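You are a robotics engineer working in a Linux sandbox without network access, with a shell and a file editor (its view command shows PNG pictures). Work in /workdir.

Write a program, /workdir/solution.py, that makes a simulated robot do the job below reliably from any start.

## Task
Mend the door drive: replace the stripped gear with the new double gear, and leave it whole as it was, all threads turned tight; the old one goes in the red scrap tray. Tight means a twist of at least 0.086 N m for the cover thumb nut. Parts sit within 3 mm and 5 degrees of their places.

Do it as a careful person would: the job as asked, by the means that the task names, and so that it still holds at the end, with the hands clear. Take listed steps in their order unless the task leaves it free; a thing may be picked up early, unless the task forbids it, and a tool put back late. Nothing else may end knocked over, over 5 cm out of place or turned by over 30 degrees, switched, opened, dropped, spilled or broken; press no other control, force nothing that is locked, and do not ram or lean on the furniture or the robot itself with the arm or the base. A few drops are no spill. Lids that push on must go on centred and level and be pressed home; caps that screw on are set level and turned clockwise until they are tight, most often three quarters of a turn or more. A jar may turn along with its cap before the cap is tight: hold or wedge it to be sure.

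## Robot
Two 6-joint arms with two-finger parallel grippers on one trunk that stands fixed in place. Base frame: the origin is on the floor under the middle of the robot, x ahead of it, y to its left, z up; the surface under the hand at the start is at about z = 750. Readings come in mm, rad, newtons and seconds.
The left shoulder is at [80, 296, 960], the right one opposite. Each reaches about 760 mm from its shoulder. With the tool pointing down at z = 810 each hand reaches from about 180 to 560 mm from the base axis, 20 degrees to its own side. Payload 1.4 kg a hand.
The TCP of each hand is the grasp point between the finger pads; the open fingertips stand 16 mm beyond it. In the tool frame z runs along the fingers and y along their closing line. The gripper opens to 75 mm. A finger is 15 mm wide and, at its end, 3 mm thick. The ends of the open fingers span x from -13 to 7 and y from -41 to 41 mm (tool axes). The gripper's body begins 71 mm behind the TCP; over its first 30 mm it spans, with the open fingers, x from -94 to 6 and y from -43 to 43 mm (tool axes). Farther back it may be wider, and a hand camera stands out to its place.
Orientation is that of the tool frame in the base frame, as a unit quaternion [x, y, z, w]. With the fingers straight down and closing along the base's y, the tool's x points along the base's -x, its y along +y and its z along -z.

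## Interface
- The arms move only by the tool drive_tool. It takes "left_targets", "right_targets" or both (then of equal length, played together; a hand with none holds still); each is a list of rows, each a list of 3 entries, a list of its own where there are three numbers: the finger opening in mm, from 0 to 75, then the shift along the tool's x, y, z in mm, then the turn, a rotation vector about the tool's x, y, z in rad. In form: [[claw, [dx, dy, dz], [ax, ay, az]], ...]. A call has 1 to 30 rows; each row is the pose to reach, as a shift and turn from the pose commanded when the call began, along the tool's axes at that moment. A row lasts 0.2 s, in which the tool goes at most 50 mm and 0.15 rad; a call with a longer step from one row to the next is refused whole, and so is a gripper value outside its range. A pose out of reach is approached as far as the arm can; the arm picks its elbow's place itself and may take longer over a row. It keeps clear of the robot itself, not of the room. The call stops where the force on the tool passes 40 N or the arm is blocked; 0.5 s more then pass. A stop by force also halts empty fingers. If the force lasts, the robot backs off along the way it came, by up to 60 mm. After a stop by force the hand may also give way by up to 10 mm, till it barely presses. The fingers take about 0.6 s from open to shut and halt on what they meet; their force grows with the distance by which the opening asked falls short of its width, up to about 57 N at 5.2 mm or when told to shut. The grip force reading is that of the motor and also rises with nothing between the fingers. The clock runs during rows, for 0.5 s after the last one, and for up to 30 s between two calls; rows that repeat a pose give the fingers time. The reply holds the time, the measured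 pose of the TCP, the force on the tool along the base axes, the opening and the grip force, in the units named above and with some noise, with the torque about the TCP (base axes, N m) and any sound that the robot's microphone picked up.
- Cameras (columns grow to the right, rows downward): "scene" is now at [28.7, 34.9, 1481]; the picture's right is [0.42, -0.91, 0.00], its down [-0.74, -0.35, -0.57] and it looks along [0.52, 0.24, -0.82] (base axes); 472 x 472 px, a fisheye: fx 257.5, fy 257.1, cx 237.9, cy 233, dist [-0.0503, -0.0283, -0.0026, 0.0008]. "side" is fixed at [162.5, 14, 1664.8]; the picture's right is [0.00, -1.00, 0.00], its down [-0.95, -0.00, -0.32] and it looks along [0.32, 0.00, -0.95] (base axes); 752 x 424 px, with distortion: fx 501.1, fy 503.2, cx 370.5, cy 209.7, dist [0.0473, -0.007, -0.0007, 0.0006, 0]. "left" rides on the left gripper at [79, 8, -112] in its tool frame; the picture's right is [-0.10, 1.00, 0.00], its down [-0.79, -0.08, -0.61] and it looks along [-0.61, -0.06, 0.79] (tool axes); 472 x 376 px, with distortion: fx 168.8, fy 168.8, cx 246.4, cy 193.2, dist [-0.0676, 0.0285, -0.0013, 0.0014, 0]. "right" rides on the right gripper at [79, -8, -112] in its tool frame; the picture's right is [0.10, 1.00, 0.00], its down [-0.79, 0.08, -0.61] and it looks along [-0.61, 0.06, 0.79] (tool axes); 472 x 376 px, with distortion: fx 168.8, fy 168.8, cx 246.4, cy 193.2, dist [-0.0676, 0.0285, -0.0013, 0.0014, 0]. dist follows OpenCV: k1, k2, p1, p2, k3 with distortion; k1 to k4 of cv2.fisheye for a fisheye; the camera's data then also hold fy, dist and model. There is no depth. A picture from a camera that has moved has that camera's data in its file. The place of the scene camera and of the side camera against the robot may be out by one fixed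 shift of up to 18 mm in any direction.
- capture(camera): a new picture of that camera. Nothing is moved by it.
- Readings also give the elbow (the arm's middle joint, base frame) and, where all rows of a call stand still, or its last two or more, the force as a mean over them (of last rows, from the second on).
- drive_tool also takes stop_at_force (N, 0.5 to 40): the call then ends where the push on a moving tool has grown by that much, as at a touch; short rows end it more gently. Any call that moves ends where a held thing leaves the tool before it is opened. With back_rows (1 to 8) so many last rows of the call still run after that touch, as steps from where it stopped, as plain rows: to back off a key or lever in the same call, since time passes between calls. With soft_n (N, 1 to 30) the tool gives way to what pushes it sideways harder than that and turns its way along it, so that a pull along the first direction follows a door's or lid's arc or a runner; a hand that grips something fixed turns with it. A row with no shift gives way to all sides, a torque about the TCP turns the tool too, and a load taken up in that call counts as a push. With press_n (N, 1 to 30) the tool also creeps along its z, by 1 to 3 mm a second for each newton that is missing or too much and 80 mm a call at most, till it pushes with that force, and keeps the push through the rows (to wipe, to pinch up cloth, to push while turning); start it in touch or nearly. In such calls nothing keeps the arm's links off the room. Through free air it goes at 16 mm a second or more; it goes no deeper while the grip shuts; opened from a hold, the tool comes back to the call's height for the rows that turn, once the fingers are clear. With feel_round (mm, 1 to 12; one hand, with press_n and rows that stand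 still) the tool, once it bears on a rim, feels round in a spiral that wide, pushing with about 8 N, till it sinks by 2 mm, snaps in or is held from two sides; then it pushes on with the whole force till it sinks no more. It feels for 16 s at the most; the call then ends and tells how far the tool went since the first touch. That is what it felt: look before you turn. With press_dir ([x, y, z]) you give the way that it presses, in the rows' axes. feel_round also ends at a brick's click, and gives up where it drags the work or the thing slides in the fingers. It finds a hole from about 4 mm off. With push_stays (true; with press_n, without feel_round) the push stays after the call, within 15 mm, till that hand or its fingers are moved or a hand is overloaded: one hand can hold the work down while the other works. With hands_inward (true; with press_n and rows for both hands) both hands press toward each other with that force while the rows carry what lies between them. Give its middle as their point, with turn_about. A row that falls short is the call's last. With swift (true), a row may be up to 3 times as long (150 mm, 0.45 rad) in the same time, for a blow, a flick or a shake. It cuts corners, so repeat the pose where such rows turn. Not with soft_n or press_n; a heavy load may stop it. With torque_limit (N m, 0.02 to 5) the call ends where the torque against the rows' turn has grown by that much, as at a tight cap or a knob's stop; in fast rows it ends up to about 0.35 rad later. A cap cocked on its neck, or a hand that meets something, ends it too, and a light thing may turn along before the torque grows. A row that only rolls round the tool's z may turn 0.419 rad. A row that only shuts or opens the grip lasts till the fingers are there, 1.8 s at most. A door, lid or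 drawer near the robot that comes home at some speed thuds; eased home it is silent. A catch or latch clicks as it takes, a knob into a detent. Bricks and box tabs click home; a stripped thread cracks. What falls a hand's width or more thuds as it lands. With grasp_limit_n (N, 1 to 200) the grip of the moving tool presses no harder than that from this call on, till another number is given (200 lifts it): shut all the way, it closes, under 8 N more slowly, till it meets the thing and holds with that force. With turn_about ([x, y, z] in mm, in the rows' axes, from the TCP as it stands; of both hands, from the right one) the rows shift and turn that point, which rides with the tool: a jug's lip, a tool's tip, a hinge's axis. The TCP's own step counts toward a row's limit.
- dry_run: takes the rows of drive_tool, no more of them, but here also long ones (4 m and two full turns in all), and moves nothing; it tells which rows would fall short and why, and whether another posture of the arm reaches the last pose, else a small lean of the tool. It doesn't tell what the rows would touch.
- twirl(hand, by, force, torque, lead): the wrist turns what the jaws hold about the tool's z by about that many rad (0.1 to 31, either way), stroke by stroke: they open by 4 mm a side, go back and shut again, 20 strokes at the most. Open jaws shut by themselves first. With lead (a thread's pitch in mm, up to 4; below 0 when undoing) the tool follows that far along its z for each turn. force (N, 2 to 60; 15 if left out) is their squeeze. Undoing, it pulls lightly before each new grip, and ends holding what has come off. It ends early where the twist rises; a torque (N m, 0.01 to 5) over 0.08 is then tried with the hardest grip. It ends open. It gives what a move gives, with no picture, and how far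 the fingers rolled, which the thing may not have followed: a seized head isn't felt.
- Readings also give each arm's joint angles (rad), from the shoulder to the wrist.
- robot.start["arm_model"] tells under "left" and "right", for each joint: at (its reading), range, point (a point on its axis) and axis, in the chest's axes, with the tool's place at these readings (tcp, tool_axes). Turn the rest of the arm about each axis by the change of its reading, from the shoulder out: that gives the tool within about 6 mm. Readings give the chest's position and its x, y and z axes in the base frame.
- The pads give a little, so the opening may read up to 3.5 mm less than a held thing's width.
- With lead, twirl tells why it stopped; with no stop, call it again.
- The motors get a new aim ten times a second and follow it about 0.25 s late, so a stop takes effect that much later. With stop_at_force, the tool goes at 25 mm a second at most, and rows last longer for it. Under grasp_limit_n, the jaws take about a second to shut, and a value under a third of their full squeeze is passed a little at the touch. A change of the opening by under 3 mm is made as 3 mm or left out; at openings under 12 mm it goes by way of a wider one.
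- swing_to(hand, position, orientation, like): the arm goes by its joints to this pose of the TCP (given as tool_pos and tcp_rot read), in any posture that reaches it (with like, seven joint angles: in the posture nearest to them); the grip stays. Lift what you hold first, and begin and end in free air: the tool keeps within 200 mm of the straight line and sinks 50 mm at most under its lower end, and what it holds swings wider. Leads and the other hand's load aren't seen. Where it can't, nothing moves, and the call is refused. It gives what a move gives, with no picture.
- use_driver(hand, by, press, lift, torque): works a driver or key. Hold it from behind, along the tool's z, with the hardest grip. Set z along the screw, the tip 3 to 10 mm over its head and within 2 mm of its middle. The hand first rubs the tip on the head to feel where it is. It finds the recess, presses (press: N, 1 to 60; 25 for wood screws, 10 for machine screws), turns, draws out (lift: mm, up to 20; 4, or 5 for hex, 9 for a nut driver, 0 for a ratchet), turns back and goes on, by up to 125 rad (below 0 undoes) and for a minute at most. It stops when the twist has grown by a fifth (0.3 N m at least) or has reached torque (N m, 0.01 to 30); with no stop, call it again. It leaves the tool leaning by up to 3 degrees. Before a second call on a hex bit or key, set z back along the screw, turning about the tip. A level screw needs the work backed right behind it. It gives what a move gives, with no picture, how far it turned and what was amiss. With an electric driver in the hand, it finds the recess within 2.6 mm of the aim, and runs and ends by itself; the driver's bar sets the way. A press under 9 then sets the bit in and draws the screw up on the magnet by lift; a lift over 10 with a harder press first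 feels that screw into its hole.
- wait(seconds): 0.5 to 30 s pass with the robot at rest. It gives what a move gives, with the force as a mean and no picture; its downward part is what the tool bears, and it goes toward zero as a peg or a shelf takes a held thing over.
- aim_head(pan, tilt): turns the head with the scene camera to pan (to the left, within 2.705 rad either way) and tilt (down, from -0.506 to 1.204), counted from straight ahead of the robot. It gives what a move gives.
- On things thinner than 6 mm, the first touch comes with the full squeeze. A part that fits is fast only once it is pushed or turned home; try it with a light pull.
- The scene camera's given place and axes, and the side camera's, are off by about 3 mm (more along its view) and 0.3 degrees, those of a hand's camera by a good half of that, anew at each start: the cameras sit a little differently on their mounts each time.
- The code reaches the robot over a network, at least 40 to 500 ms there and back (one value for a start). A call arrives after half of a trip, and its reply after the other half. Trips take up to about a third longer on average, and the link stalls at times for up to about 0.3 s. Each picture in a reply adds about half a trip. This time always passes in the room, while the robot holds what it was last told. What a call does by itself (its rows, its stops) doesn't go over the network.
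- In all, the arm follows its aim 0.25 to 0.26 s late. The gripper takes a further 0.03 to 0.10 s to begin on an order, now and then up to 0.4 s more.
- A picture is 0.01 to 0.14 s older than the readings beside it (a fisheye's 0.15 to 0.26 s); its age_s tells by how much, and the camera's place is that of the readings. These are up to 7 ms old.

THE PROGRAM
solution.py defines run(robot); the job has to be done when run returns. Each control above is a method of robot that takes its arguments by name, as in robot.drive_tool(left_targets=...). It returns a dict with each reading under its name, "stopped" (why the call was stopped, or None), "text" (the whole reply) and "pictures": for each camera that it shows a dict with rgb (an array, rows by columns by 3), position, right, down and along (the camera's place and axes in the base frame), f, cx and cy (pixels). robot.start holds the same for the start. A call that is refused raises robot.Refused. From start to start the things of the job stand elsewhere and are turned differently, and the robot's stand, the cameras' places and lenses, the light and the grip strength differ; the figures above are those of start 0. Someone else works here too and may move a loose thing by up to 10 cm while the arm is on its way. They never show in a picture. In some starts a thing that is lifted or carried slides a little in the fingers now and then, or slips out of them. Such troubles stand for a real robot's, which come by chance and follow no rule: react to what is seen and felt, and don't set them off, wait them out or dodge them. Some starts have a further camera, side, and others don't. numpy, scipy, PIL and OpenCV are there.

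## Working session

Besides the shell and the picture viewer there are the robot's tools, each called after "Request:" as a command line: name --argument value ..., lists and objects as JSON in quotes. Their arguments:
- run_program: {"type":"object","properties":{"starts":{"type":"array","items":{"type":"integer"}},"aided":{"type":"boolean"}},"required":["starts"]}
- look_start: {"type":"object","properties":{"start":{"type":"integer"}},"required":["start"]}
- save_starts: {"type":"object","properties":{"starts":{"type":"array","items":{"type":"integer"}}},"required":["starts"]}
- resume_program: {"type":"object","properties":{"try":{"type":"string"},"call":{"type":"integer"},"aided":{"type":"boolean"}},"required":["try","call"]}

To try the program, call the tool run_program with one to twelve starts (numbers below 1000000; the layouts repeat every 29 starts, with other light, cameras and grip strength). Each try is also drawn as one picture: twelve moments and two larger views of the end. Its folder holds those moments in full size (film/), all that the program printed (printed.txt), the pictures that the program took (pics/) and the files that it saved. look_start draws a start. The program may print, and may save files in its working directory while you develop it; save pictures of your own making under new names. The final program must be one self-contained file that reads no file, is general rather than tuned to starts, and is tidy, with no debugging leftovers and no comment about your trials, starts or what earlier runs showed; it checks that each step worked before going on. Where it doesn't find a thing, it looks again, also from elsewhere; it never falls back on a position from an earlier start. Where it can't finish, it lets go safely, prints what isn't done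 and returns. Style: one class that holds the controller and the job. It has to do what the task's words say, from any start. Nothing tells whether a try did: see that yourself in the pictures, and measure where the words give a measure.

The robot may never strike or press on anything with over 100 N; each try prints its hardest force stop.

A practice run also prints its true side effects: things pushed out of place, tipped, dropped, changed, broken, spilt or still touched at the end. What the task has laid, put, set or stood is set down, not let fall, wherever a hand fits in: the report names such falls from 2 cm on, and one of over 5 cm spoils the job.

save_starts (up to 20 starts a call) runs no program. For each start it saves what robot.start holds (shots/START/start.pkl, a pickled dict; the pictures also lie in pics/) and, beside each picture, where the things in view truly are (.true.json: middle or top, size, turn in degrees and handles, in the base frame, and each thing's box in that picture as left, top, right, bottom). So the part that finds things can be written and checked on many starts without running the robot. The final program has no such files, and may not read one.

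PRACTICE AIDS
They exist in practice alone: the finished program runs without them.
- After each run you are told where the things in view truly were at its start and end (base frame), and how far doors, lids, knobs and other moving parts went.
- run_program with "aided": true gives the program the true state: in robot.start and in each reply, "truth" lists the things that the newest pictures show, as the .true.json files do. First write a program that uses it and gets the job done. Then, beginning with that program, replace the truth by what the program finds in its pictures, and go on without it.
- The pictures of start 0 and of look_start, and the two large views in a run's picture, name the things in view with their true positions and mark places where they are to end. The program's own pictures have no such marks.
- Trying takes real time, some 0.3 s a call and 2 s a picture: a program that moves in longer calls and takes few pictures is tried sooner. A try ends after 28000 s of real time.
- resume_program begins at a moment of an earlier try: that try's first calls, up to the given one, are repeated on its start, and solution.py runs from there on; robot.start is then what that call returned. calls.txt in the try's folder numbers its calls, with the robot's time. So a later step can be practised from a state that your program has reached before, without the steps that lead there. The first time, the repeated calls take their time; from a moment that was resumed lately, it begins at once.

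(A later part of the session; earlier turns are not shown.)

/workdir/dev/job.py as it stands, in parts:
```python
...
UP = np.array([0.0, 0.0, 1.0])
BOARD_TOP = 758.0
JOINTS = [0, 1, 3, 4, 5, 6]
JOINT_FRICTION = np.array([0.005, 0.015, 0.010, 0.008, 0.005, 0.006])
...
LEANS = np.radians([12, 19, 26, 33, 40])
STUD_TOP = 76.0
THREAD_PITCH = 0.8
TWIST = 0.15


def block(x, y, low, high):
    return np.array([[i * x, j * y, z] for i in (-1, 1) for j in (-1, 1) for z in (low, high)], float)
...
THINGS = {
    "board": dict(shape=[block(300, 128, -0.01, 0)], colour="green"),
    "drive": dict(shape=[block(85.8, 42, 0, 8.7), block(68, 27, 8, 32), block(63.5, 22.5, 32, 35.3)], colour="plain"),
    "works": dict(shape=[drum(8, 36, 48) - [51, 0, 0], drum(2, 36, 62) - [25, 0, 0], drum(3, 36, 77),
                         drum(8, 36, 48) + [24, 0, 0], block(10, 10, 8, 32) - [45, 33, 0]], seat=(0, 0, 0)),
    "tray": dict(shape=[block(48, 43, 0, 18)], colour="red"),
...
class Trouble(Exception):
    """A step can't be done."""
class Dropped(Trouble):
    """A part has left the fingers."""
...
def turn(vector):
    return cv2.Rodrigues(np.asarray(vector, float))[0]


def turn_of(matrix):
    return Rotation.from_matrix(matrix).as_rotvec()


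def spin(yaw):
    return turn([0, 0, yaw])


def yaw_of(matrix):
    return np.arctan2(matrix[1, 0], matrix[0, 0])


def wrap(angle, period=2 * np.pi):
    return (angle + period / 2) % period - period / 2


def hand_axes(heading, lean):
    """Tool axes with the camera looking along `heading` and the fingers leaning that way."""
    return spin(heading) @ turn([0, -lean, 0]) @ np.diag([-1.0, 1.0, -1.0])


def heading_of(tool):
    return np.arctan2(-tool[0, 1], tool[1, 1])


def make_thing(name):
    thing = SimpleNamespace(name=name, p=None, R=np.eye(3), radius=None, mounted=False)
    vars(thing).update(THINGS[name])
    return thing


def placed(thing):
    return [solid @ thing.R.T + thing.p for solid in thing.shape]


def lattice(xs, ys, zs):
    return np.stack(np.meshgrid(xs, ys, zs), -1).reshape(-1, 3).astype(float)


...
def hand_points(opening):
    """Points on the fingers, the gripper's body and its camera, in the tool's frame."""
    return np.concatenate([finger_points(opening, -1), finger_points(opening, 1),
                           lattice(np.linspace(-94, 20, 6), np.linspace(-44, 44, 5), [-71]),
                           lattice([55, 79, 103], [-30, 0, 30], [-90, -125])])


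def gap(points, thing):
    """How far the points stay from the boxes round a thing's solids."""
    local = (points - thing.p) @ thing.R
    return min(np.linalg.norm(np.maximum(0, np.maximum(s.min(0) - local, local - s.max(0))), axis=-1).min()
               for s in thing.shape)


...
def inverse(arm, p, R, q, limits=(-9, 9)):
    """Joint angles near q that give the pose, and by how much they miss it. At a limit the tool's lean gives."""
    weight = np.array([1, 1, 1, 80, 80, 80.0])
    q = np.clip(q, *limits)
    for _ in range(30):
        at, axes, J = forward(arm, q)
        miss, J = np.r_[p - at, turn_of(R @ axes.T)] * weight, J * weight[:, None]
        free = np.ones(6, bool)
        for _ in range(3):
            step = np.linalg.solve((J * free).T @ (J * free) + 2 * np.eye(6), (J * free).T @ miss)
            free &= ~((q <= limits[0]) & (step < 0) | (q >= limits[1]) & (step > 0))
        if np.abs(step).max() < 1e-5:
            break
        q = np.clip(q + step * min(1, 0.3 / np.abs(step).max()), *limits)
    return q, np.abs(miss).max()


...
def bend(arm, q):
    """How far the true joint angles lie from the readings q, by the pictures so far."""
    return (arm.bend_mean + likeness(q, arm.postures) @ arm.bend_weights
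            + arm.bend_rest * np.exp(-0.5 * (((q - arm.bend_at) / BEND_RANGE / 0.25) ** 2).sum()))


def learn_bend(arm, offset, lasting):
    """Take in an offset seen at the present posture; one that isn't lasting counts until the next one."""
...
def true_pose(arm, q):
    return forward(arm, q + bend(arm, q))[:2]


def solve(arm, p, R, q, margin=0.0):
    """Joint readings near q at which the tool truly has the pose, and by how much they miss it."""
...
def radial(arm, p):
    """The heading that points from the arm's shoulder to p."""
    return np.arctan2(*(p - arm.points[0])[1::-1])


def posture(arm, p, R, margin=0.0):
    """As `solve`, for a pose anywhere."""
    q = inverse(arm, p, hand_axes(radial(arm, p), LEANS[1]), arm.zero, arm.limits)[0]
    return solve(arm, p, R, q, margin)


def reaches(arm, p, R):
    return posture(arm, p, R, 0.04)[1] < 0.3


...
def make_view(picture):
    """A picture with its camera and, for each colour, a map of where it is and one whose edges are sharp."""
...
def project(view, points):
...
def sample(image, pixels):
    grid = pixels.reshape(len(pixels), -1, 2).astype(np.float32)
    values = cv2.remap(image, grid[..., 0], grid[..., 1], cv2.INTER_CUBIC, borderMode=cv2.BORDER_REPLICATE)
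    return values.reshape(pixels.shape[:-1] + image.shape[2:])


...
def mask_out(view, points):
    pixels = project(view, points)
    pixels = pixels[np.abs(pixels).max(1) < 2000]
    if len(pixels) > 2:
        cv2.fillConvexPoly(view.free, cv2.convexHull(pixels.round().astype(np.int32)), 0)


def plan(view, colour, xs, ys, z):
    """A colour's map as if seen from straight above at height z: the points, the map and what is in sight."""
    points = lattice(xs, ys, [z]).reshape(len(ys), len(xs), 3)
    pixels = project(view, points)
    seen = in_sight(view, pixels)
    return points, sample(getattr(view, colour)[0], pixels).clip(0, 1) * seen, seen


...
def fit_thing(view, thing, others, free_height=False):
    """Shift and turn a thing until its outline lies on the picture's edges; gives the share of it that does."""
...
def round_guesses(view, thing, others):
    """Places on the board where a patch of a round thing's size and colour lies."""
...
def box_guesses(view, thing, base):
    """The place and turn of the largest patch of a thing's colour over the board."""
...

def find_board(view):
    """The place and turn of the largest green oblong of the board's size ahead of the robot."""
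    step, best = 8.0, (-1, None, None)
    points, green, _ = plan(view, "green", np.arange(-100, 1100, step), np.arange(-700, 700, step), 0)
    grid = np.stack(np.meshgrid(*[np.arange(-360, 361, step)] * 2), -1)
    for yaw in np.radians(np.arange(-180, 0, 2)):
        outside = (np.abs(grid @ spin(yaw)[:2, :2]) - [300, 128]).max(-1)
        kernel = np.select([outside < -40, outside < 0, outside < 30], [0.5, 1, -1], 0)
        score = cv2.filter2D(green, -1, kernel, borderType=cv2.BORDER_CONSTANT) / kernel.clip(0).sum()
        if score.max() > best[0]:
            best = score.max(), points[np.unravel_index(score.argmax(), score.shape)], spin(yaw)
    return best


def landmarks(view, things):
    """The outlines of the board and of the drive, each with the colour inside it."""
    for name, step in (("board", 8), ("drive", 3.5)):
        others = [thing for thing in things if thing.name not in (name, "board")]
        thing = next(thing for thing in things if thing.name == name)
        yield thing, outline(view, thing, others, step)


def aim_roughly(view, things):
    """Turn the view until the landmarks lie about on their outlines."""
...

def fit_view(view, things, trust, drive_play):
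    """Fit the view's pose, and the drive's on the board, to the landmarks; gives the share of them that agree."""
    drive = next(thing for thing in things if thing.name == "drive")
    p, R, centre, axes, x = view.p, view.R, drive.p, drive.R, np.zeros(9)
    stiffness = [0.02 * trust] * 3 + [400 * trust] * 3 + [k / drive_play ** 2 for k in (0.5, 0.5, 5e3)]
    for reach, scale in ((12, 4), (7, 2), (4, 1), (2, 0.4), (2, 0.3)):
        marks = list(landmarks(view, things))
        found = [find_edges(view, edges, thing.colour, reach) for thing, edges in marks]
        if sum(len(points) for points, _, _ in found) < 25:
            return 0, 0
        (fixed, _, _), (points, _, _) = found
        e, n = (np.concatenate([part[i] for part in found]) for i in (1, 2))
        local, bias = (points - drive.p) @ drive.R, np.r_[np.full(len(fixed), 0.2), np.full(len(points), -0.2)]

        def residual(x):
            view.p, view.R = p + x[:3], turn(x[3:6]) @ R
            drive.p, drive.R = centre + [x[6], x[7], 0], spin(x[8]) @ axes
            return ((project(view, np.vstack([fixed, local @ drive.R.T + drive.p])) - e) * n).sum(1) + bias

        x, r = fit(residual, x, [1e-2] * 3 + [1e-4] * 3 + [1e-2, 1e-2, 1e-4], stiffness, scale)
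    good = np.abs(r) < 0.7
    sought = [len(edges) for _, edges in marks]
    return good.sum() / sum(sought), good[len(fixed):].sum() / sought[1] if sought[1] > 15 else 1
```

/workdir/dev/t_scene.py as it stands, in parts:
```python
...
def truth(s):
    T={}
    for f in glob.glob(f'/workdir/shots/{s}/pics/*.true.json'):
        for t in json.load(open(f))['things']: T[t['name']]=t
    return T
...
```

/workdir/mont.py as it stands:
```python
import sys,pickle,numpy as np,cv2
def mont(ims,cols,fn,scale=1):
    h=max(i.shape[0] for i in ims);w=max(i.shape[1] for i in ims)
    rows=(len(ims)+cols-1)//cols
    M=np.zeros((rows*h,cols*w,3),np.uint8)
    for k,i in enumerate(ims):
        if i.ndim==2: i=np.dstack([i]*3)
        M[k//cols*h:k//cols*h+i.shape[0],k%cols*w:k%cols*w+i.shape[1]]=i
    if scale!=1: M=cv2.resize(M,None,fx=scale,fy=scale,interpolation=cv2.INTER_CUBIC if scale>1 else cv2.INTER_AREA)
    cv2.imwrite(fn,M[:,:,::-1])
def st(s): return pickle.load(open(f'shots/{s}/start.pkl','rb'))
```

View /workdir/v/a.png

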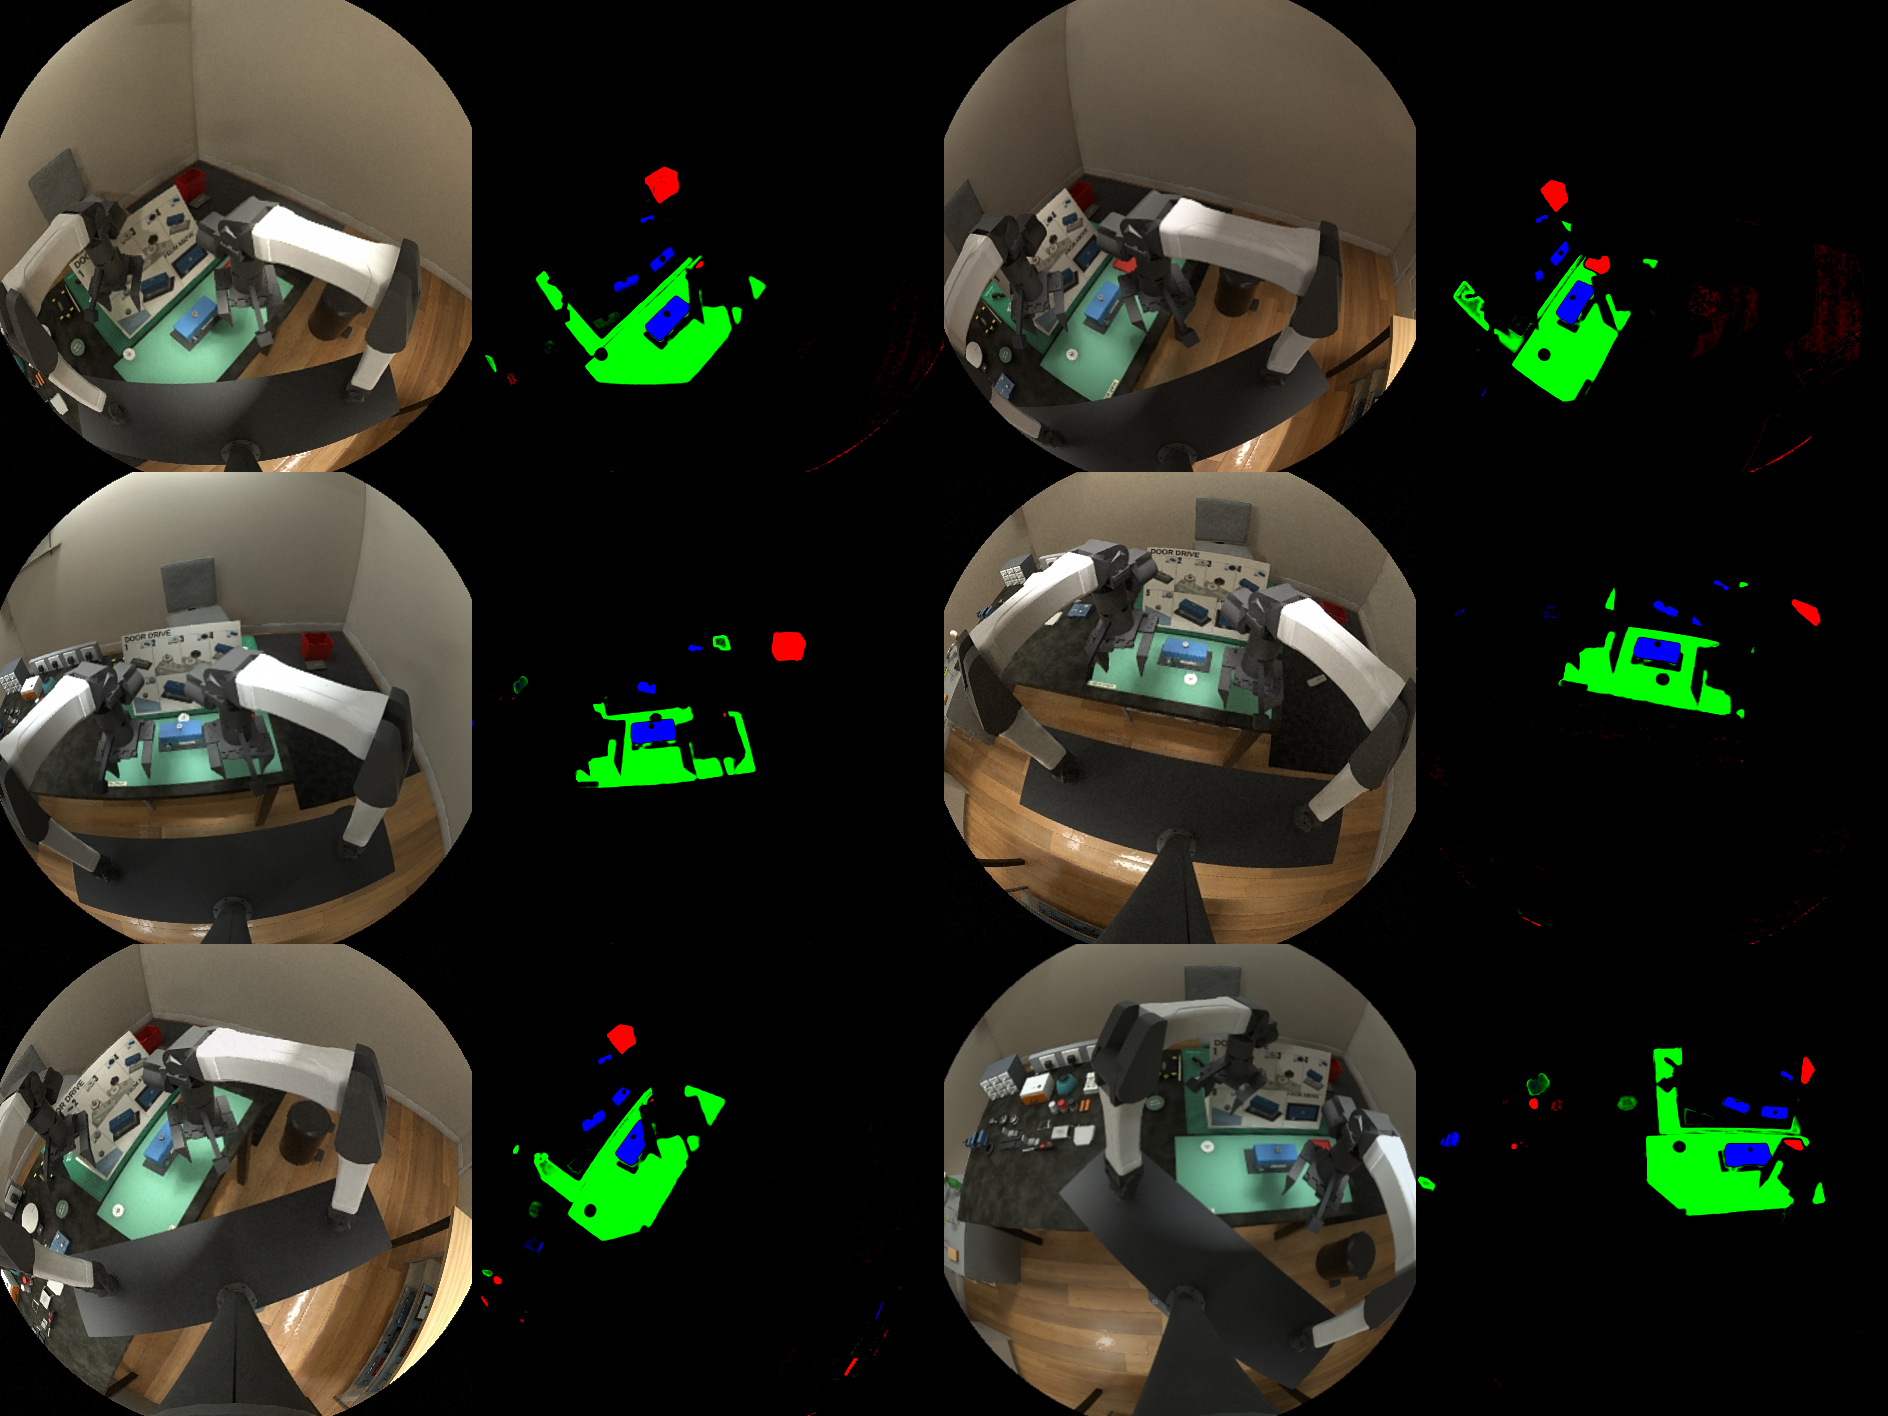

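```bash
cd /workdir; python3 - <<'E'
import re
s=open('dev/job.py').read()
a=s.index('def find_board');b=s.index('def landmarks')
s=s[:a]+'''def find_board(view):
    """The place and turn of the light green oblong ahead of the robot, and the share of it that is seen."""
    step, best = 6.0, (-1, None, None)
    points, green, _ = plan(view, "green", np.arange(-100, 1100, step), np.arange(-700, 700, step), 0)
    light = sample(view.log[..., 0] + view.log[..., 1], project(view, points))
    if (green > 0.8).sum() < 500:
        return best
    green = green * ((light - np.median(light[green > 0.8]) + 1.3) / 0.6).clip(0, 1)
    grid = np.stack(np.meshgrid(*[np.arange(-360, 361, step)] * 2), -1)
    for yaw in np.radians(np.arange(-180, 0, 1.5)):
        outside = (np.abs(grid @ spin(yaw)[:2, :2]) - [300, 128]).max(-1)
        kernel = np.select([outside < 0, outside < 40], [1.0, -1.0], 0)
        score = cv2.filter2D(green, -1, kernel, borderType=cv2.BORDER_CONSTANT) / kernel.clip(0).sum()
        if score.max() > best[0]:
            best = score.max(), points[np.unravel_index(score.argmax(), score.shape)], spin(yaw)
    return best


'''+s[b:]
open('dev/job.py','w').write(s)
E
python3 dev/t_scene.py
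```

```text
0 0.51 [-5.  3.  0.] 0 | 0.64 [-7.2  0.6  6.2] 0.3 | cover 0.92 [1.4 1.9] 1 | tray NO | new gear 1.00 [-0.9  2. ] 0 0.5s
1 0.48 [ 0. -3.  0.] 0 | 0.42 [ -1.9 -24.9  84. ] -0.1 | cover NO | tray NO | new gear 0.94 [ -7.9 -24. ] -0 0.5s
2 0.50 [12. -3.  0.] 0 | 0.53 [10.8 -5.6  4.3] -0.1 | cover 0.95 [0.9 2.4] 2 | tray NO | new gear 1.00 [-0.5  1.1] -0 0.5s
3 0.62 [ 5. 16.  0.] 0 | 0.41 [-2.5  5.6 12. ] -0.0 | cover 0.99 [-0.4  1.1] -0 | tray NO | new gear 0.90 [-0.8  1.1] -0 0.6s
4 0.50 [7. 8. 0.] 0 | 0.56 [6.6 5.3 8.1] -0.1 | cover 0.69 [5.8 0.6] -1 | tray NO | new gear 1.00 [ 1.6 -0.6] -0 0.6s
5 0.49 [14. 14.  0.] 0 | 0.58 [13.3  8.6  7. ] 0.1 | cover 0.91 [3.4 2.3] 1 | tray NO | new gear 1.00 [0.9 1.9] 0 0.6s
6 0.64 [14. -9.  0.] 0 | 0.59 [ 7.1 -6.9  9.5] 0.0 | cover 0.91 [1.1 1. ] 0 | tray 0.96 [4.6 2. ] 2 | new gear 1.00 [-0.5  1.7] 0 0.6s
7 0.69 [13.  8.  0.] 0 | 0.61 [11.2  7.   7.4] -0.1 | cover 0.90 [3.  0.8] 0 | tray 0.76 [7.4 1.7] 1 | new gear 1.00 [1.8 1.8] -0 0.6s
8 0.49 [-6.  3.  0.] 0 | 0.55 [-8.7  2.2  5.4] 0.1 | cover 0.99 [1.7 1.9] 0 | tray NO | new gear 1.00 [0.3 1.9] 0 0.7s
9 0.48 [-11.   9.   0.] 0 | 0.42 [-8.9  5.1  8.3] -0.0 | cover 0.73 [0.3 1. ] 1 | tray NO | new gear 1.00 [0.9 1.3] 0 0.7s
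10 0.62 [-5. 14.  0.] 0 | 0.62 [-4.3  7.9  8.5] 0.0 | cover 0.92 [0.8 1.8] 1 | tray 0.65 [6.5 1.4] 0 | new gear 1.00 [-0.1  0.9] -0 0.7s
11 0.52 [13.  3.  0.] 0 | 0.44 [7.4 1.6 9.4] -0.1 | cover 0.65 [4.7 0.5] -0 | tray NO | new gear 1.00 [0.5 1.5] 0 0.6s
12 0.52 [ 7. -9.  0.] 0 | 0.55 [ 4.1 -7.7  5. ] -0.1 | cover 0.56 [3.6 1.1] -0 | tray NO | new gear 1.00 [0.1 1.5] -0 0.6s
13 0.54 [13.  2.  0.] 0 | 0.62 [12.7  0.8  5.7] 0.3 | cover 0.87 [2.6 0.9] 1 | tray NO | new gear 0.93 [1.3 0.7] 0 0.6s
14 0.62 [13. -4.  0.] 0 | 0.47 [12.8 -7.3 10.1] 0.4 | cover 0.90 [0.7 0.7] 1 | tray 0.51 [ 1.  -6.2] -90 | new gear 1.00 [ 0.9 -0.8] 0 0.6s
15 0.53 [8. 8. 0.] 0 | 0.54 [8.7 2.6 8. ] 0.1 | cover 0.89 [2.4 1.4] 1 | tray NO | new gear 1.00 [0.6 1.8] 0 0.6s
16 0.36 [3. 2. 0.] 0 | 0.55 [-32.6  31.8  84.9] 0.0 | cover 0.51 [ 37.9 -17.7] 3 | tray NO | new gear 1.00 [ 29.1 -23.3] 0 0.6s
17 0.49 [-6. -3.  0.] 0 | 0.44 [ -9.4 -15.7  70.1] 0.2 | cover NO | tray NO | new gear 0.81 [-12.6  -9.9] -0 0.5s
18 0.56 [ 2. 10.  0.] 0 | 0.52 [ -7.1 -17.7  76.1] 0.4 | cover 0.52 [-39.2 -19.5] 4 | tray NO | new gear 0.93 [-29.1 -25.2] 0 0.5s
19 0.64 [-5.  0.  0.] 2 | 0.64 [-5.2 -2.   8.7] 0.0 | cover 0.99 [0.8 1. ] 0 | tray NO | new gear 0.76 [  -0.  -155.4] -0 0.6s
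20 0.50 [12.  3.  0.] 0 | 0.49 [11.5  0.2  9.4] -0.2 | cover 0.88 [1.6 2. ] 1 | tray NO | new gear 0.77 [1.  0.8] -0 0.5s
21 0.52 [-35.  44.   0.] 0 | 0.44 [-44.9  27.7  87.2] 0.1 | cover NO | tray NO | new gear 1.00 [ 57.4 -18.7] -0 0.6s
22 0.61 [ 1. -6.  0.] -2 | 0.63 [-2.7 -2.1 12.5] 0.1 | cover 0.64 [-36.2   1.1] 1 | tray NO | new gear 0.76 [  15.1 -174.1] -0 0.6s
23 0.49 [-11.   3.   0.] 0 | 0.57 [-5.  -2.6 -2. ] -0.2 | cover 0.76 [4.  2.2] -0 | tray NO | new gear 1.00 [1.8 2.4] 0 0.6s
24 0.51 [ 8. 14.  0.] 0 | 0.60 [12.3  8.7  1.4] 0.0 | cover 0.76 [5.1 2.2] -0 | tray NO | new gear 1.00 [0.  2.6] -0 0.6s
25 0.67 [-5.  8.  0.] 0 | 0.56 [-14.2  -7.2  79.1] 0.2 | cover NO | tray NO | new gear 0.88 [ -7.4 -22.3] 0 0.6s
26 0.45 [ 9. 56.  0.] 0 | 0.45 [-35.   74.1  83.3] -0.3 | cover 0.51 [ 79.8 -19. ] -4 | tray NO | new gear 1.00 [68.4 -6.8] 0 0.6s
27 0.55 [-65.  56.   0.] 0 | 0.42 [-88.9  78.1   5.5] 0.1 | cover 0.83 [116.2   2.1] 1 | tray NO | new gear 1.00 [114.5   1.1] -0 0.6s
28 0.56 [-5.  3.  0.] 0 | 0.58 [-1.1 -2.5  1.8] 0.1 | cover 0.95 [4.3 3.1] 1 | tray 0.76 [4.5 1.7] 2 | new gear 1.00 [2.2 1.8] 0 0.6s
29 0.55 [7. 3. 0.] 0 | 0.52 [ -8.7 -14.2  77.4] 0.3 | cover NO | tray NO | new gear 1.00 [ -9.3 -20.1] 0 0.6s
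30 0.50 [18.  3.  0.] 0 | 0.52 [15.8  2.1  6.9] 0.4 | cover 0.95 [0.7 1.6] 1 | tray NO | new gear 1.00 [-0.7 -0.6] 0 0.6s
31 0.47 [ 0. -3.  0.] 0 | 0.42 [-1.7 -7.8  5.6] 0.1 | cover 0.97 [0.6 1.8] 0 | tray NO | new gear 1.00 [-0.7  1.5] 0 0.5s
```

```bash
cd /workdir; python3 - <<'E'
s=open('dev/job.py').read()
s=s.replace('''def fit_view(view, things, trust, drive_play):''','''def fit_view(view, things, doubt, drive_play):''')
s=s.replace('''stiffness = [0.02 * trust] * 3 + [400 * trust] * 3 + [k / drive_play ** 2 for k in (0.5, 0.5, 5e3)]''',
'''stiffness = np.r_[np.repeat([0.04, 2500], 3) / doubt ** 2, np.array([0.5, 0.5, 5e3]) / drive_play ** 2]''')
s=s.replace('''    for _ in range(3):
        best = np.unravel_index''','''    score *= (np.abs(points[..., :2]) < [296, 124]).all(-1)
    for _ in range(3):
        best = np.unravel_index''')
s+='''

# ---------------------------------------------------------------- the robot and its job

class Mender:
    def __init__(self, robot):
        self.robot = robot
        self.origin, self.frame = BOARD_TOP * UP, np.eye(3)
        self.things = {name: make_thing(name) for name in THINGS}
        self.board, self.drive, self.tray = (self.things[name] for name in ("board", "drive", "tray"))
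        self.cover, self.nut, self.output_gear, self.old_gear, self.new_gear = (
            self.things[name] for name in ("cover", "nut", "output gear", "old gear", "new gear"))
        self.left, self.right = self.make_arm("left", 1), self.make_arm("right", -1)
        self.take_readings(robot.start)
        for arm in (self.left, self.right):
            arm.aim = arm.q

    def make_arm(self, hand, side):
        start = self.robot.start
        model, camera = start["arm_model"][hand], make_view(start["pictures"][hand])
        chest, origin = np.array(start["chest axes"]).T, start["chest position"] - self.origin
        axes = np.array(model["axis"])[JOINTS] @ chest.T
        tool = Rotation.from_quat(start[hand + "_tcp_rot"]).as_matrix()
        zero, limits = np.array(model["at"])[JOINTS], np.array(model["range"])[JOINTS].T + [[0.04], [-0.04]]
        limits[0, 2] = 0.35
        arm = SimpleNamespace(
            name=hand, zero=zero, limits=limits, points=np.array(model["point"])[JOINTS] @ chest.T + origin,
            axes=axes / np.linalg.norm(axes, axis=1, keepdims=True), tcp=chest @ model["tcp"] + origin,
            tool=Rotation.from_matrix(chest @ np.array(model["tool_axes"]).T).as_matrix(),
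            eye=tool.T @ (camera.p - start[hand + "_tool_pos"]), eye_axes=tool.T @ camera.R,
            postures=np.zeros((0, 6)), offsets=np.zeros((0, 6)), bend_weights=np.zeros((0, 6)),
            bend_mean=np.zeros(6), bend_rest=np.zeros(6), bend_at=zero,
            grasp=np.array([-2, 0, 10.0]), claw=75.0, held=None)
        arm.park = posture(arm, np.array([230, 370 * side, 215.0]), hand_axes(0, LEANS[0]))[0]
        return arm

    def move_frame(self, p, R):
        """From here on, poses are in the frame that lies at (p, R) in the present one."""
        self.origin, self.frame = self.origin + self.frame @ p, self.frame @ R
        for arm in (self.left, self.right):
            arm.points, arm.tcp, arm.axes, arm.tool = (arm.points - p) @ R, (arm.tcp - p) @ R, arm.axes @ R, R.T @ arm.tool

    # ------------------------------------------------------------ where things are

    def known(self, *but):
        return [thing for thing in self.things.values() if thing.p is not None and not any(thing is b for b in but)]

    def seat(self, thing):
        return self.drive.p + self.drive.R @ thing.seat

    def carry_along(self):
        """Keep what is on the drive with the drive, and what is held with the hand."""
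        for thing in self.things.values():
            if thing.mounted:
                thing.p, thing.R = self.seat(thing) + thing.rise * UP, self.drive.R
        for arm in (self.left, self.right):
            if arm.held:
                p, R = self.pose(arm)
                arm.held.p, arm.held.R = p + R @ arm.hold[0], R @ arm.hold[1]

    def room(self, p, R, opening, load=None, but=()):
        """How far a hand at (p, R), with the points of its load, stays from the things and from the leaflet."""
        points = hand_points(opening) if load is None else np.vstack([hand_points(opening), load])
        points = points @ R.T + p
        behind = 0.8 * (140 + 0.7 * points[:, 2] - points[:, 1]).min()
        return min([behind] + [gap(points, thing) for thing in self.known(*but)])

    # ------------------------------------------------------------ moving

    def take_readings(self, reply):
        for arm in (self.left, self.right):
            p = (reply[arm.name + "_tool_pos"] - self.origin) @ self.frame
            R = self.frame.T @ Rotation.from_quat(reply[arm.name + "_tcp_rot"]).as_matrix()
            arm.q = inverse(arm, p, R, np.array(reply[arm.name + "_joint angles"])[JOINTS])[0]
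            arm.opening = reply[arm.name + "_opening"]
        self.carry_along()

    def pose(self, arm):
        return true_pose(arm, arm.q)

    def send(self, arm, aims, **options):
        """Play joint aims as rows; gives why that was stopped, or None."""
        rows, last = [], arm.aim
        for aim in aims:
            (a, A, _), (b, B, _) = forward(arm, last), forward(arm, aim)
            count = int(max(np.linalg.norm(b - a) / 42, np.linalg.norm(turn_of(B @ A.T)) / 0.146)) + 1
            rows, last = rows + list(np.linspace(last, aim, count + 1)[1:]), aim
        for first in range(0, len(rows), 30):
            p0, R0, _ = forward(arm, arm.aim)
            targets = [[float(arm.claw), (R0.T @ (p - p0)).tolist(), turn_of(R0.T @ R).tolist()]
                       for p, R, _ in (forward(arm, row) for row in rows[first:first + 30])]
            reply = self.robot.drive_tool(**{arm.name + "_targets": targets}, **options)
            self.take_readings(reply)
            arm.aim = arm.q if reply["stopped"] else rows[first:first + 30][-1]
            if arm.held and arm.opening < 0.5 * arm.held.width:
                thing, arm.held, arm.held.p = arm.held, None, None
                raise Dropped(f"the {thing.name} slipped out of the fingers")
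            if reply["stopped"]:
                return reply["stopped"]
        return None

    def follow(self, arm, postures, **options):
        """Take the joints through the postures, each aimed ahead by as much as its friction holds it back."""
        q, lead, aims = arm.q, arm.aim - arm.q, []
        for goal in postures:
            lead = np.clip(lead + (goal - q) * JOINT_FRICTION / 0.001, -JOINT_FRICTION, JOINT_FRICTION)
            q = goal
            aims.append(goal + lead)
        return self.send(arm, aims + aims[-1:], **options)

    def path(self, arm, q, poses):
        postures = []
        for p, R in poses:
            q = solve(arm, p, R, q)[0]
            postures.append(q)
        return postures

    def line(self, arm, q, p, R, step):
        """Postures from q along a straight way to (p, R), slowing towards its end."""
        a, A = true_pose(arm, q)
        swing = turn_of(R @ A.T)
        count = int(1.4 * max(np.linalg.norm(p - a) / step, np.linalg.norm(swing) / 0.1)) + 1
        shares = np.sin(np.linspace(0, np.pi / 2, count + 1)[1:])
        return self.path(arm, q, [(a + s * (p - a), turn(s * swing) @ A) for s in shares])

    def move(self, arm, p, R, step=7.0):
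        return self.follow(arm, self.line(arm, arm.q, p, R, step))

    def rise(self, arm, by):
        p, R = self.pose(arm)
        return self.move(arm, p + by * UP, R, 8.0)

    def travel(self, arm, p, R):
        """Go to a pose by the lowest way that keeps clear of everything."""
        start, axes = self.pose(arm)
        load = None
        if arm.held:
            corners = np.concatenate(arm.held.shape)
            load = lattice(*(np.linspace(a, b, int((b - a) / 20) + 2) for a, b in zip(corners.min(0), corners.max(0))))
            load = load @ arm.hold[1].T + arm.hold[0]
        goal = posture(arm, p, R)[0]
        for height in np.arange(min(start[2], p[2]), 230, 8):
            up = self.line(arm, arm.q, np.r_[start[:2], height], axes, 15) if height > start[2] + 2 else []
            a = up[-1] if up else arm.q
            b = solve(arm, np.r_[p[:2], max(height, p[2])], R, goal)[0]
            count = int(max(np.linalg.norm(p - start) / 25, np.abs(b - a).max() / 0.1)) + 2
            across = [a + (b - a) * s for s in (1 - np.cos(np.linspace(0, np.pi, count + 1))) / 2]
            if all(self.room(*true_pose(arm, q), max(arm.claw, arm.opening), load, [arm.held]) > 14 for q in across):
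                break
        down = self.line(arm, b, p, R, 15) if height > p[2] + 2 else []
        stopped = self.follow(arm, up + across[1:] + down)
        if stopped:
            raise Trouble(f"the {arm.name} arm was stopped on its way: {stopped}")

    def park(self, arm):
        self.travel(arm, *true_pose(arm, arm.park))

    def squeeze(self, arm, force):
        arm.claw = 0
        self.send(arm, [arm.aim] * 3, grasp_limit_n=force)

    def let_go(self, arm, claw):
        arm.held, arm.claw = None, claw
        for _ in range(3):
            self.send(arm, [arm.aim] * 2)
            if arm.opening > claw - 5:
                break

    # ------------------------------------------------------------ looking

    def snap(self, arm):
        """A hand picture, placed where the readings put it, with the gripper masked out."""
        view = make_view(self.robot.capture(camera=arm.name)["pictures"][arm.name])
        p, R = self.pose(arm)
        view.p, view.R = p + R @ arm.eye, R @ arm.eye_axes
        finger = np.array([[-14, -2, 19], [9, -2, 19], [-14, 6, 19], [9, 6, 19], [9, -2, -20], [9, 18, -20],
                           [9, -3, -68], [9, 33, -68], [-70, -3, -68]]) + [0, arm.opening / 2, 0]
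        for side in (-1, 1):
            mask_out(view, p + (finger * [1, side, 1]) @ R.T)
        view.free[int(project(view, p + R @ [6, 0, -60])[1]):] = 0
        return view

    def place_view(self, arm, view):
        """Fit a hand picture to the landmarks, from where the readings put it or else from a wide search."""
        start = view.p, view.R, self.drive.p, self.drive.R
        moved = np.linalg.norm((arm.q - arm.bend_at) * [400, 400, 300, 150, 150, 60])
        tries = [(1 + moved / 30, 0.4, 0.62), (25, 3, 0.45)] if len(arm.postures) else [(25, 8, 0.45)]
        for doubt, play, enough in tries:
            if doubt == 25:
                aim_roughly(view, self.known())
            view.share, view.drive_share = fit_view(view, self.known(), doubt, play)
            if view.share > enough and view.drive_share > 0.3:
                return True
            view.p, view.R, self.drive.p, self.drive.R = start
        return False

    def look(self, arm, in_touch=False):
        """A hand picture that corrects what is known of the hand's pose and the drive's; None if it can't."""
        for _ in range(2):
            view = self.snap(arm)
            if self.place_view(arm, view):
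                tool = view.R @ arm.eye_axes.T
                true_q = inverse(arm, view.p - tool @ arm.eye, tool, arm.q + bend(arm, arm.q))[0]
                learn_bend(arm, true_q - arm.q, not in_touch)
                self.carry_along()
                return view
        return None

    def spot(self, view, thing, anywhere=True):
        """Find a loose thing in a picture, first where it is thought to be."""
        others = self.known(thing, self.board)
        before = thing.p, thing.R
        base = 0 if thing.p is None else thing.p[2]

        def guesses():
            if before[0] is not None:
                yield before
            if anywhere:
                yield from round_guesses(view, thing, others) if thing.radius else box_guesses(view, thing, base)

        for thing.p, thing.R in guesses():
            if fit_thing(view, thing, others if thing.radius else []) > 0.55:
                return True
        thing.p, thing.R = before
        return False

    def head_view(self):
        view = make_view(self.robot.capture(camera="scene")["pictures"]["scene"])
        view.p, view.R = (view.p - self.origin) @ self.frame, self.frame.T @ view.R
        return view

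    def find_work(self):
        """With both arms out of the way, find the board, and on it the drive, the tray and the new gear."""
        for arm in (self.right, self.left):
            self.follow(arm, self.line(arm, arm.q, *true_pose(arm, arm.park), 40))
        for pan, tilt in ((0.1, 1.0), (0.5, 0.9), (-0.4, 0.9)):
            self.robot.aim_head(pan=pan, tilt=tilt)
            view = self.head_view()
            share, p, R = find_board(view)
            if share < 0.4:
                continue
            self.move_frame(p, R)
            view.p, view.R = (view.p - p) @ R, R.T @ view.R
            self.board.p = np.zeros(3)
            for self.cover.p, self.cover.R in box_guesses(view, self.cover, self.cover.seat[2]):
                if fit_thing(view, self.cover, []) > 0.55:
                    self.drive.p, self.drive.R = self.cover.p * [1, 1, 0], self.cover.R
                    for thing in (self.things["works"], self.old_gear, self.output_gear, self.cover, self.nut):
                        thing.mounted = True
                    self.carry_along()
                    self.spot(view, self.tray)
                    self.spot(view, self.new_gear)
                    return
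            self.move_frame(-self.frame.T @ (self.origin - BOARD_TOP * UP), self.frame.T)
        raise Trouble("the door drive was not found")

    def overlook(self, arm, place, height=135):
        """Take a hand picture from well above a place; None if that is out of reach or shows no landmarks."""
        point = np.r_[place[:2], height]
        ahead = radial(arm, point)
        for lean in LEANS:
            R = hand_axes(np.clip(0, ahead - 1.2, ahead + 1.2) if lean < LEANS[2] else ahead, lean)
            if reaches(arm, point - R @ arm.grasp, R):
                self.travel(arm, point - R @ arm.grasp, R)
                return self.look(arm)
        return None

    def search(self, arm, thing):
        """Look for a loose thing with the head camera and then from above all parts of the board."""
        self.park(arm)
        places = [(x, y) for x in (-120, -220, 0, 120) for y in (30, -60)]
        if self.spot(self.head_view(), thing):
            places.insert(0, thing.p)
        for place in places:
            view = self.overlook(arm, place)
            if view and self.spot(view, thing):
                return
        thing.p = None
        raise Trouble(f"the {thing.name} was not found")

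    def take_stock(self):
        """See with the head camera whether a loose thing has been moved."""
        view = self.head_view()
        for thing in (self.tray, self.new_gear):
            if not thing.mounted and thing is not self.left.held:
                before = thing.p, thing.R
                if self.spot(view, thing) and before[0] is not None and np.linalg.norm(thing.p - before[0]) < 15:
                    thing.p, thing.R = before

    # ------------------------------------------------------------ taking and setting down

    def grip_pose(self, arm, thing, R, above=0.0):
        return thing.p + (thing.grip + above) * UP - R @ arm.grasp, R

    def carry_pose(self, arm, p, yaw):
        """The tool's pose that has the held thing upright at p."""
        R = spin(yaw) @ arm.hold[1].T
        return p - R @ arm.hold[0], R

    def choose_grip(self, arm, thing, least_lean=0.0):
        """Tool axes for a grip that is in reach and has room, as upright as may be; None if there is none."""
        ahead = radial(arm, thing.p)
        headings = [yaw_of(thing.R)]
        if thing.radius and not thing.mounted:
            wish = np.clip(yaw_of(self.drive.R), ahead - 1.4, ahead + 1.4) if arm is self.left else ahead
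            headings = [wish] + sorted(ahead + np.arange(-1.2, 1.3, 0.3), key=lambda heading: abs(heading - wish))
        but = [thing] + ([other for other in self.known() if other.mounted] + [self.drive]) * thing.mounted
        for lean in LEANS[LEANS >= least_lean]:
            for heading in headings:
                p, R = self.grip_pose(arm, thing, hand_axes(heading, lean))
                if (self.room(p, R, thing.claw, but=but + [self.board]) > 5
                        and reaches(arm, p, R) and reaches(arm, p + 30 * UP, R)):
                    return R
        return None

    def close_in(self, arm, thing, R):
        """Bring the open fingers round a thing in stages, with a look at each; False if it isn't there."""
        top = STUD_TOP if thing.mounted else 0
        first = max(top, np.concatenate(placed(thing))[:, 2].max()) + 22 - thing.p[2] - thing.grip
        arm.claw = thing.claw
        self.travel(arm, *self.grip_pose(arm, thing, R, first))
        for above in (11, 0, 0, 0):
            before, view = thing.p, self.look(arm)
            if above and not (view and (thing.mounted or self.spot(view, thing))):
                thing.p = thing.p if thing.mounted else None
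                return False
            if np.linalg.norm(thing.p - before) > 20:
                return False
            if view and not above and not thing.mounted and not self.spot(view, thing, anywhere=False):
                self.rise(arm, first)
                return False
            if not thing.radius:
                R = spin(wrap(yaw_of(thing.R) - heading_of(R), np.pi)) @ R
            p = self.grip_pose(arm, thing, R, above)[0]
            if not above and np.linalg.norm(p - self.pose(arm)[0]) < 2.5:
                break
            self.move(arm, p, R, 6.0)
        return True

    def grasp(self, arm, thing):
        """Shut the fingers on a thing and measure how they hold it; False if they don't."""
        self.squeeze(arm, thing.squeeze)
        if abs(arm.opening - thing.width) > 2.5:
            self.let_go(arm, thing.claw)
            return False
        view = self.look(arm, in_touch=True)
        p, R = self.pose(arm)
        if not thing.mounted:
            thing.p = thing.p - R[:, 1] * [1, 1, 0] * (R[:, 1] @ (thing.p + thing.grip * UP - p - R @ arm.grasp))
            thing.R = spin(heading_of(R))
            if view:
                self.spot(view, thing, anywhere=False)
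        axes = spin(heading_of(R)) if thing.radius or thing.mounted else thing.R
        axes = turn(np.cross(UP, -R[2, 1] * R[:, 1])) @ axes
        arm.held, arm.hold, thing.mounted = thing, (R.T @ (thing.p - p), R.T @ axes), False
        return True

    def pick(self, arm, thing, least_lean=0.0):
        for _ in range(5):
            if thing.p is None:
                self.search(arm, thing)
            R = self.choose_grip(arm, thing, least_lean)
            if R is None:
                raise Trouble(f"the {arm.name} hand can't get at the {thing.name}")
            if self.close_in(arm, thing, R):
                if self.grasp(arm, thing):
                    return
                self.rise(arm, 35)
        raise Trouble(f"the {thing.name} could not be gripped")

    def free_place(self, arm, wish, for_arm=None):
        """A clear place on the board near `wish`, and a turn, for the held thing; another arm may have to get it."""
        thing = arm.held
        self.take_stock()
        half = np.concatenate(thing.shape).max(0)
        footprint = lattice(np.linspace(-half[0], half[0], 7), np.linspace(-half[1], half[1], 4), [0])
        places = lattice(np.arange(half[0] - 280, 281 - half[0], 10), np.arange(half[1] - 106, 111 - half[1], 10), [0])
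        for place in sorted(places, key=lambda place: np.linalg.norm(place[:2] - wish)):
            if min(gap(place + footprint, other) for other in self.known(thing, self.board)) < 32:
                continue
            ahead = radial(arm, place)
            yaw = np.clip(0, ahead - 1.4, ahead + 1.4) if thing.radius else 0
            p, R = self.carry_pose(arm, place, yaw)
            if self.room(p, R, thing.claw, but=[thing, self.board]) < 18 or not reaches(arm, p + 25 * UP, R):
                continue
            thing.p = place
            fits = reaches(arm, p, R) and (for_arm is None or self.choose_grip(for_arm, thing) is not None)
            self.carry_along()
            if fits:
                return place, yaw
        raise Trouble(f"there is no clear place for the {thing.name}")

    def set_down(self, arm, place, yaw, claw=None):
        """Lower the held thing until it stands, let go of it and rise."""
        thing = arm.held
        for above in (9, -3, -6, -10):
            if above > 0:
                self.look(arm)
            self.move(arm, *self.carry_pose(arm, place + above * UP, yaw), 5.0)
            self.look(arm, in_touch=above < 0)
            if thing.p[2] < place[2] + 1.2:
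                break
        thing.p, thing.R = np.r_[thing.p[:2], place[2]], spin(yaw_of(thing.R))
        self.let_go(arm, claw or thing.claw)
        self.rise(arm, 32)

    def lay_aside(self, arm, wish, for_arm=None):
        thing = arm.held
        place, yaw = self.free_place(arm, self.drive.p[:2] + wish, for_arm)
        self.travel(arm, *self.carry_pose(arm, place + 22 * UP, yaw))
        self.set_down(arm, place, yaw)
        view = self.look(arm)
        if not (view and self.spot(view, thing)):
            self.search(arm, thing)

    # ------------------------------------------------------------ the drive's parts

    def draw_off(self, arm):
        """Lift the held part straight up off its shaft."""
        thing = arm.held
        for _ in range(3):
            clear = np.r_[self.seat(thing)[:2], max(thing.perch, STUD_TOP * (not thing.radius)) + 12]
            self.move(arm, *self.carry_pose(arm, clear, yaw_of(thing.R)), 5.0)
            self.look(arm)
            if thing.p[2] > clear[2] - 8:
                return
        raise Trouble(f"the {thing.name} does not come off")

    def thread_on(self, arm, yaw):
        """Get the held part's bore over its shaft: set it on the tip, see where it landed, hop and try again."""
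        thing = arm.held
        for above, go in ((22, self.travel), (8, self.move)):
            go(arm, *self.carry_pose(arm, np.r_[self.seat(thing)[:2], thing.perch + above], yaw))
            self.look(arm)
        offsets = lattice(*[np.arange(-4, 4.01, 0.1)] * 2, [0]).reshape(81, 81, 3)[..., :2]
        away = np.linalg.norm(offsets, axis=-1)
        chance = np.exp(-0.5 * (away / 0.7) ** 2) + 0.1 * np.exp(-0.5 * (away / 1.7) ** 2)
        shaft = self.seat(thing)[:2]
        on_tip = solve(arm, *self.carry_pose(arm, np.r_[shaft, thing.perch], yaw), arm.q)[0]
        per_mm = np.linalg.inv(forward(arm, on_tip + bend(arm, on_tip))[2])[:, :3]
        down = -per_mm[:, 2]
        lead = JOINT_FRICTION * np.r_[1, np.sign(down[1:4]), 0, 0]
        trim = -1.2 * spin(radial(arm, thing.p))[:2, 0]
        for attempt in range(14):
            best = offsets[np.unravel_index(cv2.GaussianBlur(chance, (0, 0), 5).argmax(), chance.shape)]
            q = on_tip + per_mm[:, :2] @ (self.seat(thing)[:2] - shaft + best + trim)
            up, land = q - lead - 7 * down - [0.008, 0, 0, 0, 0, 0], q + lead + 5 * down
            half = np.r_[land[0], (up[1:] + land[1:]) / 2]
            self.send(arm, [half, up, up, half, land])
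            self.look(arm, in_touch=True)
            if 0.8 < thing.perch - thing.p[2] < 2.5:
                self.send(arm, [land + 3 * down] * 2)
                self.look(arm, in_touch=True)
            miss = thing.p - np.r_[self.seat(thing)[:2], thing.perch]
            if miss[2] < -2.5:
                arm.hold = arm.hold[0] - self.pose(arm)[1].T @ (miss * [1, 1, 0]), arm.hold[1]
                self.carry_along()
                return True
            chance *= 1 - 0.85 * np.exp(-(np.linalg.norm(offsets - miss[:2], axis=-1) / 0.7) ** 4)
            trim += (best - miss[:2]) * max(0.45, 1 / (1 + 0.5 * attempt))
        return False

    def work_home(self, arm, yaw, twists):
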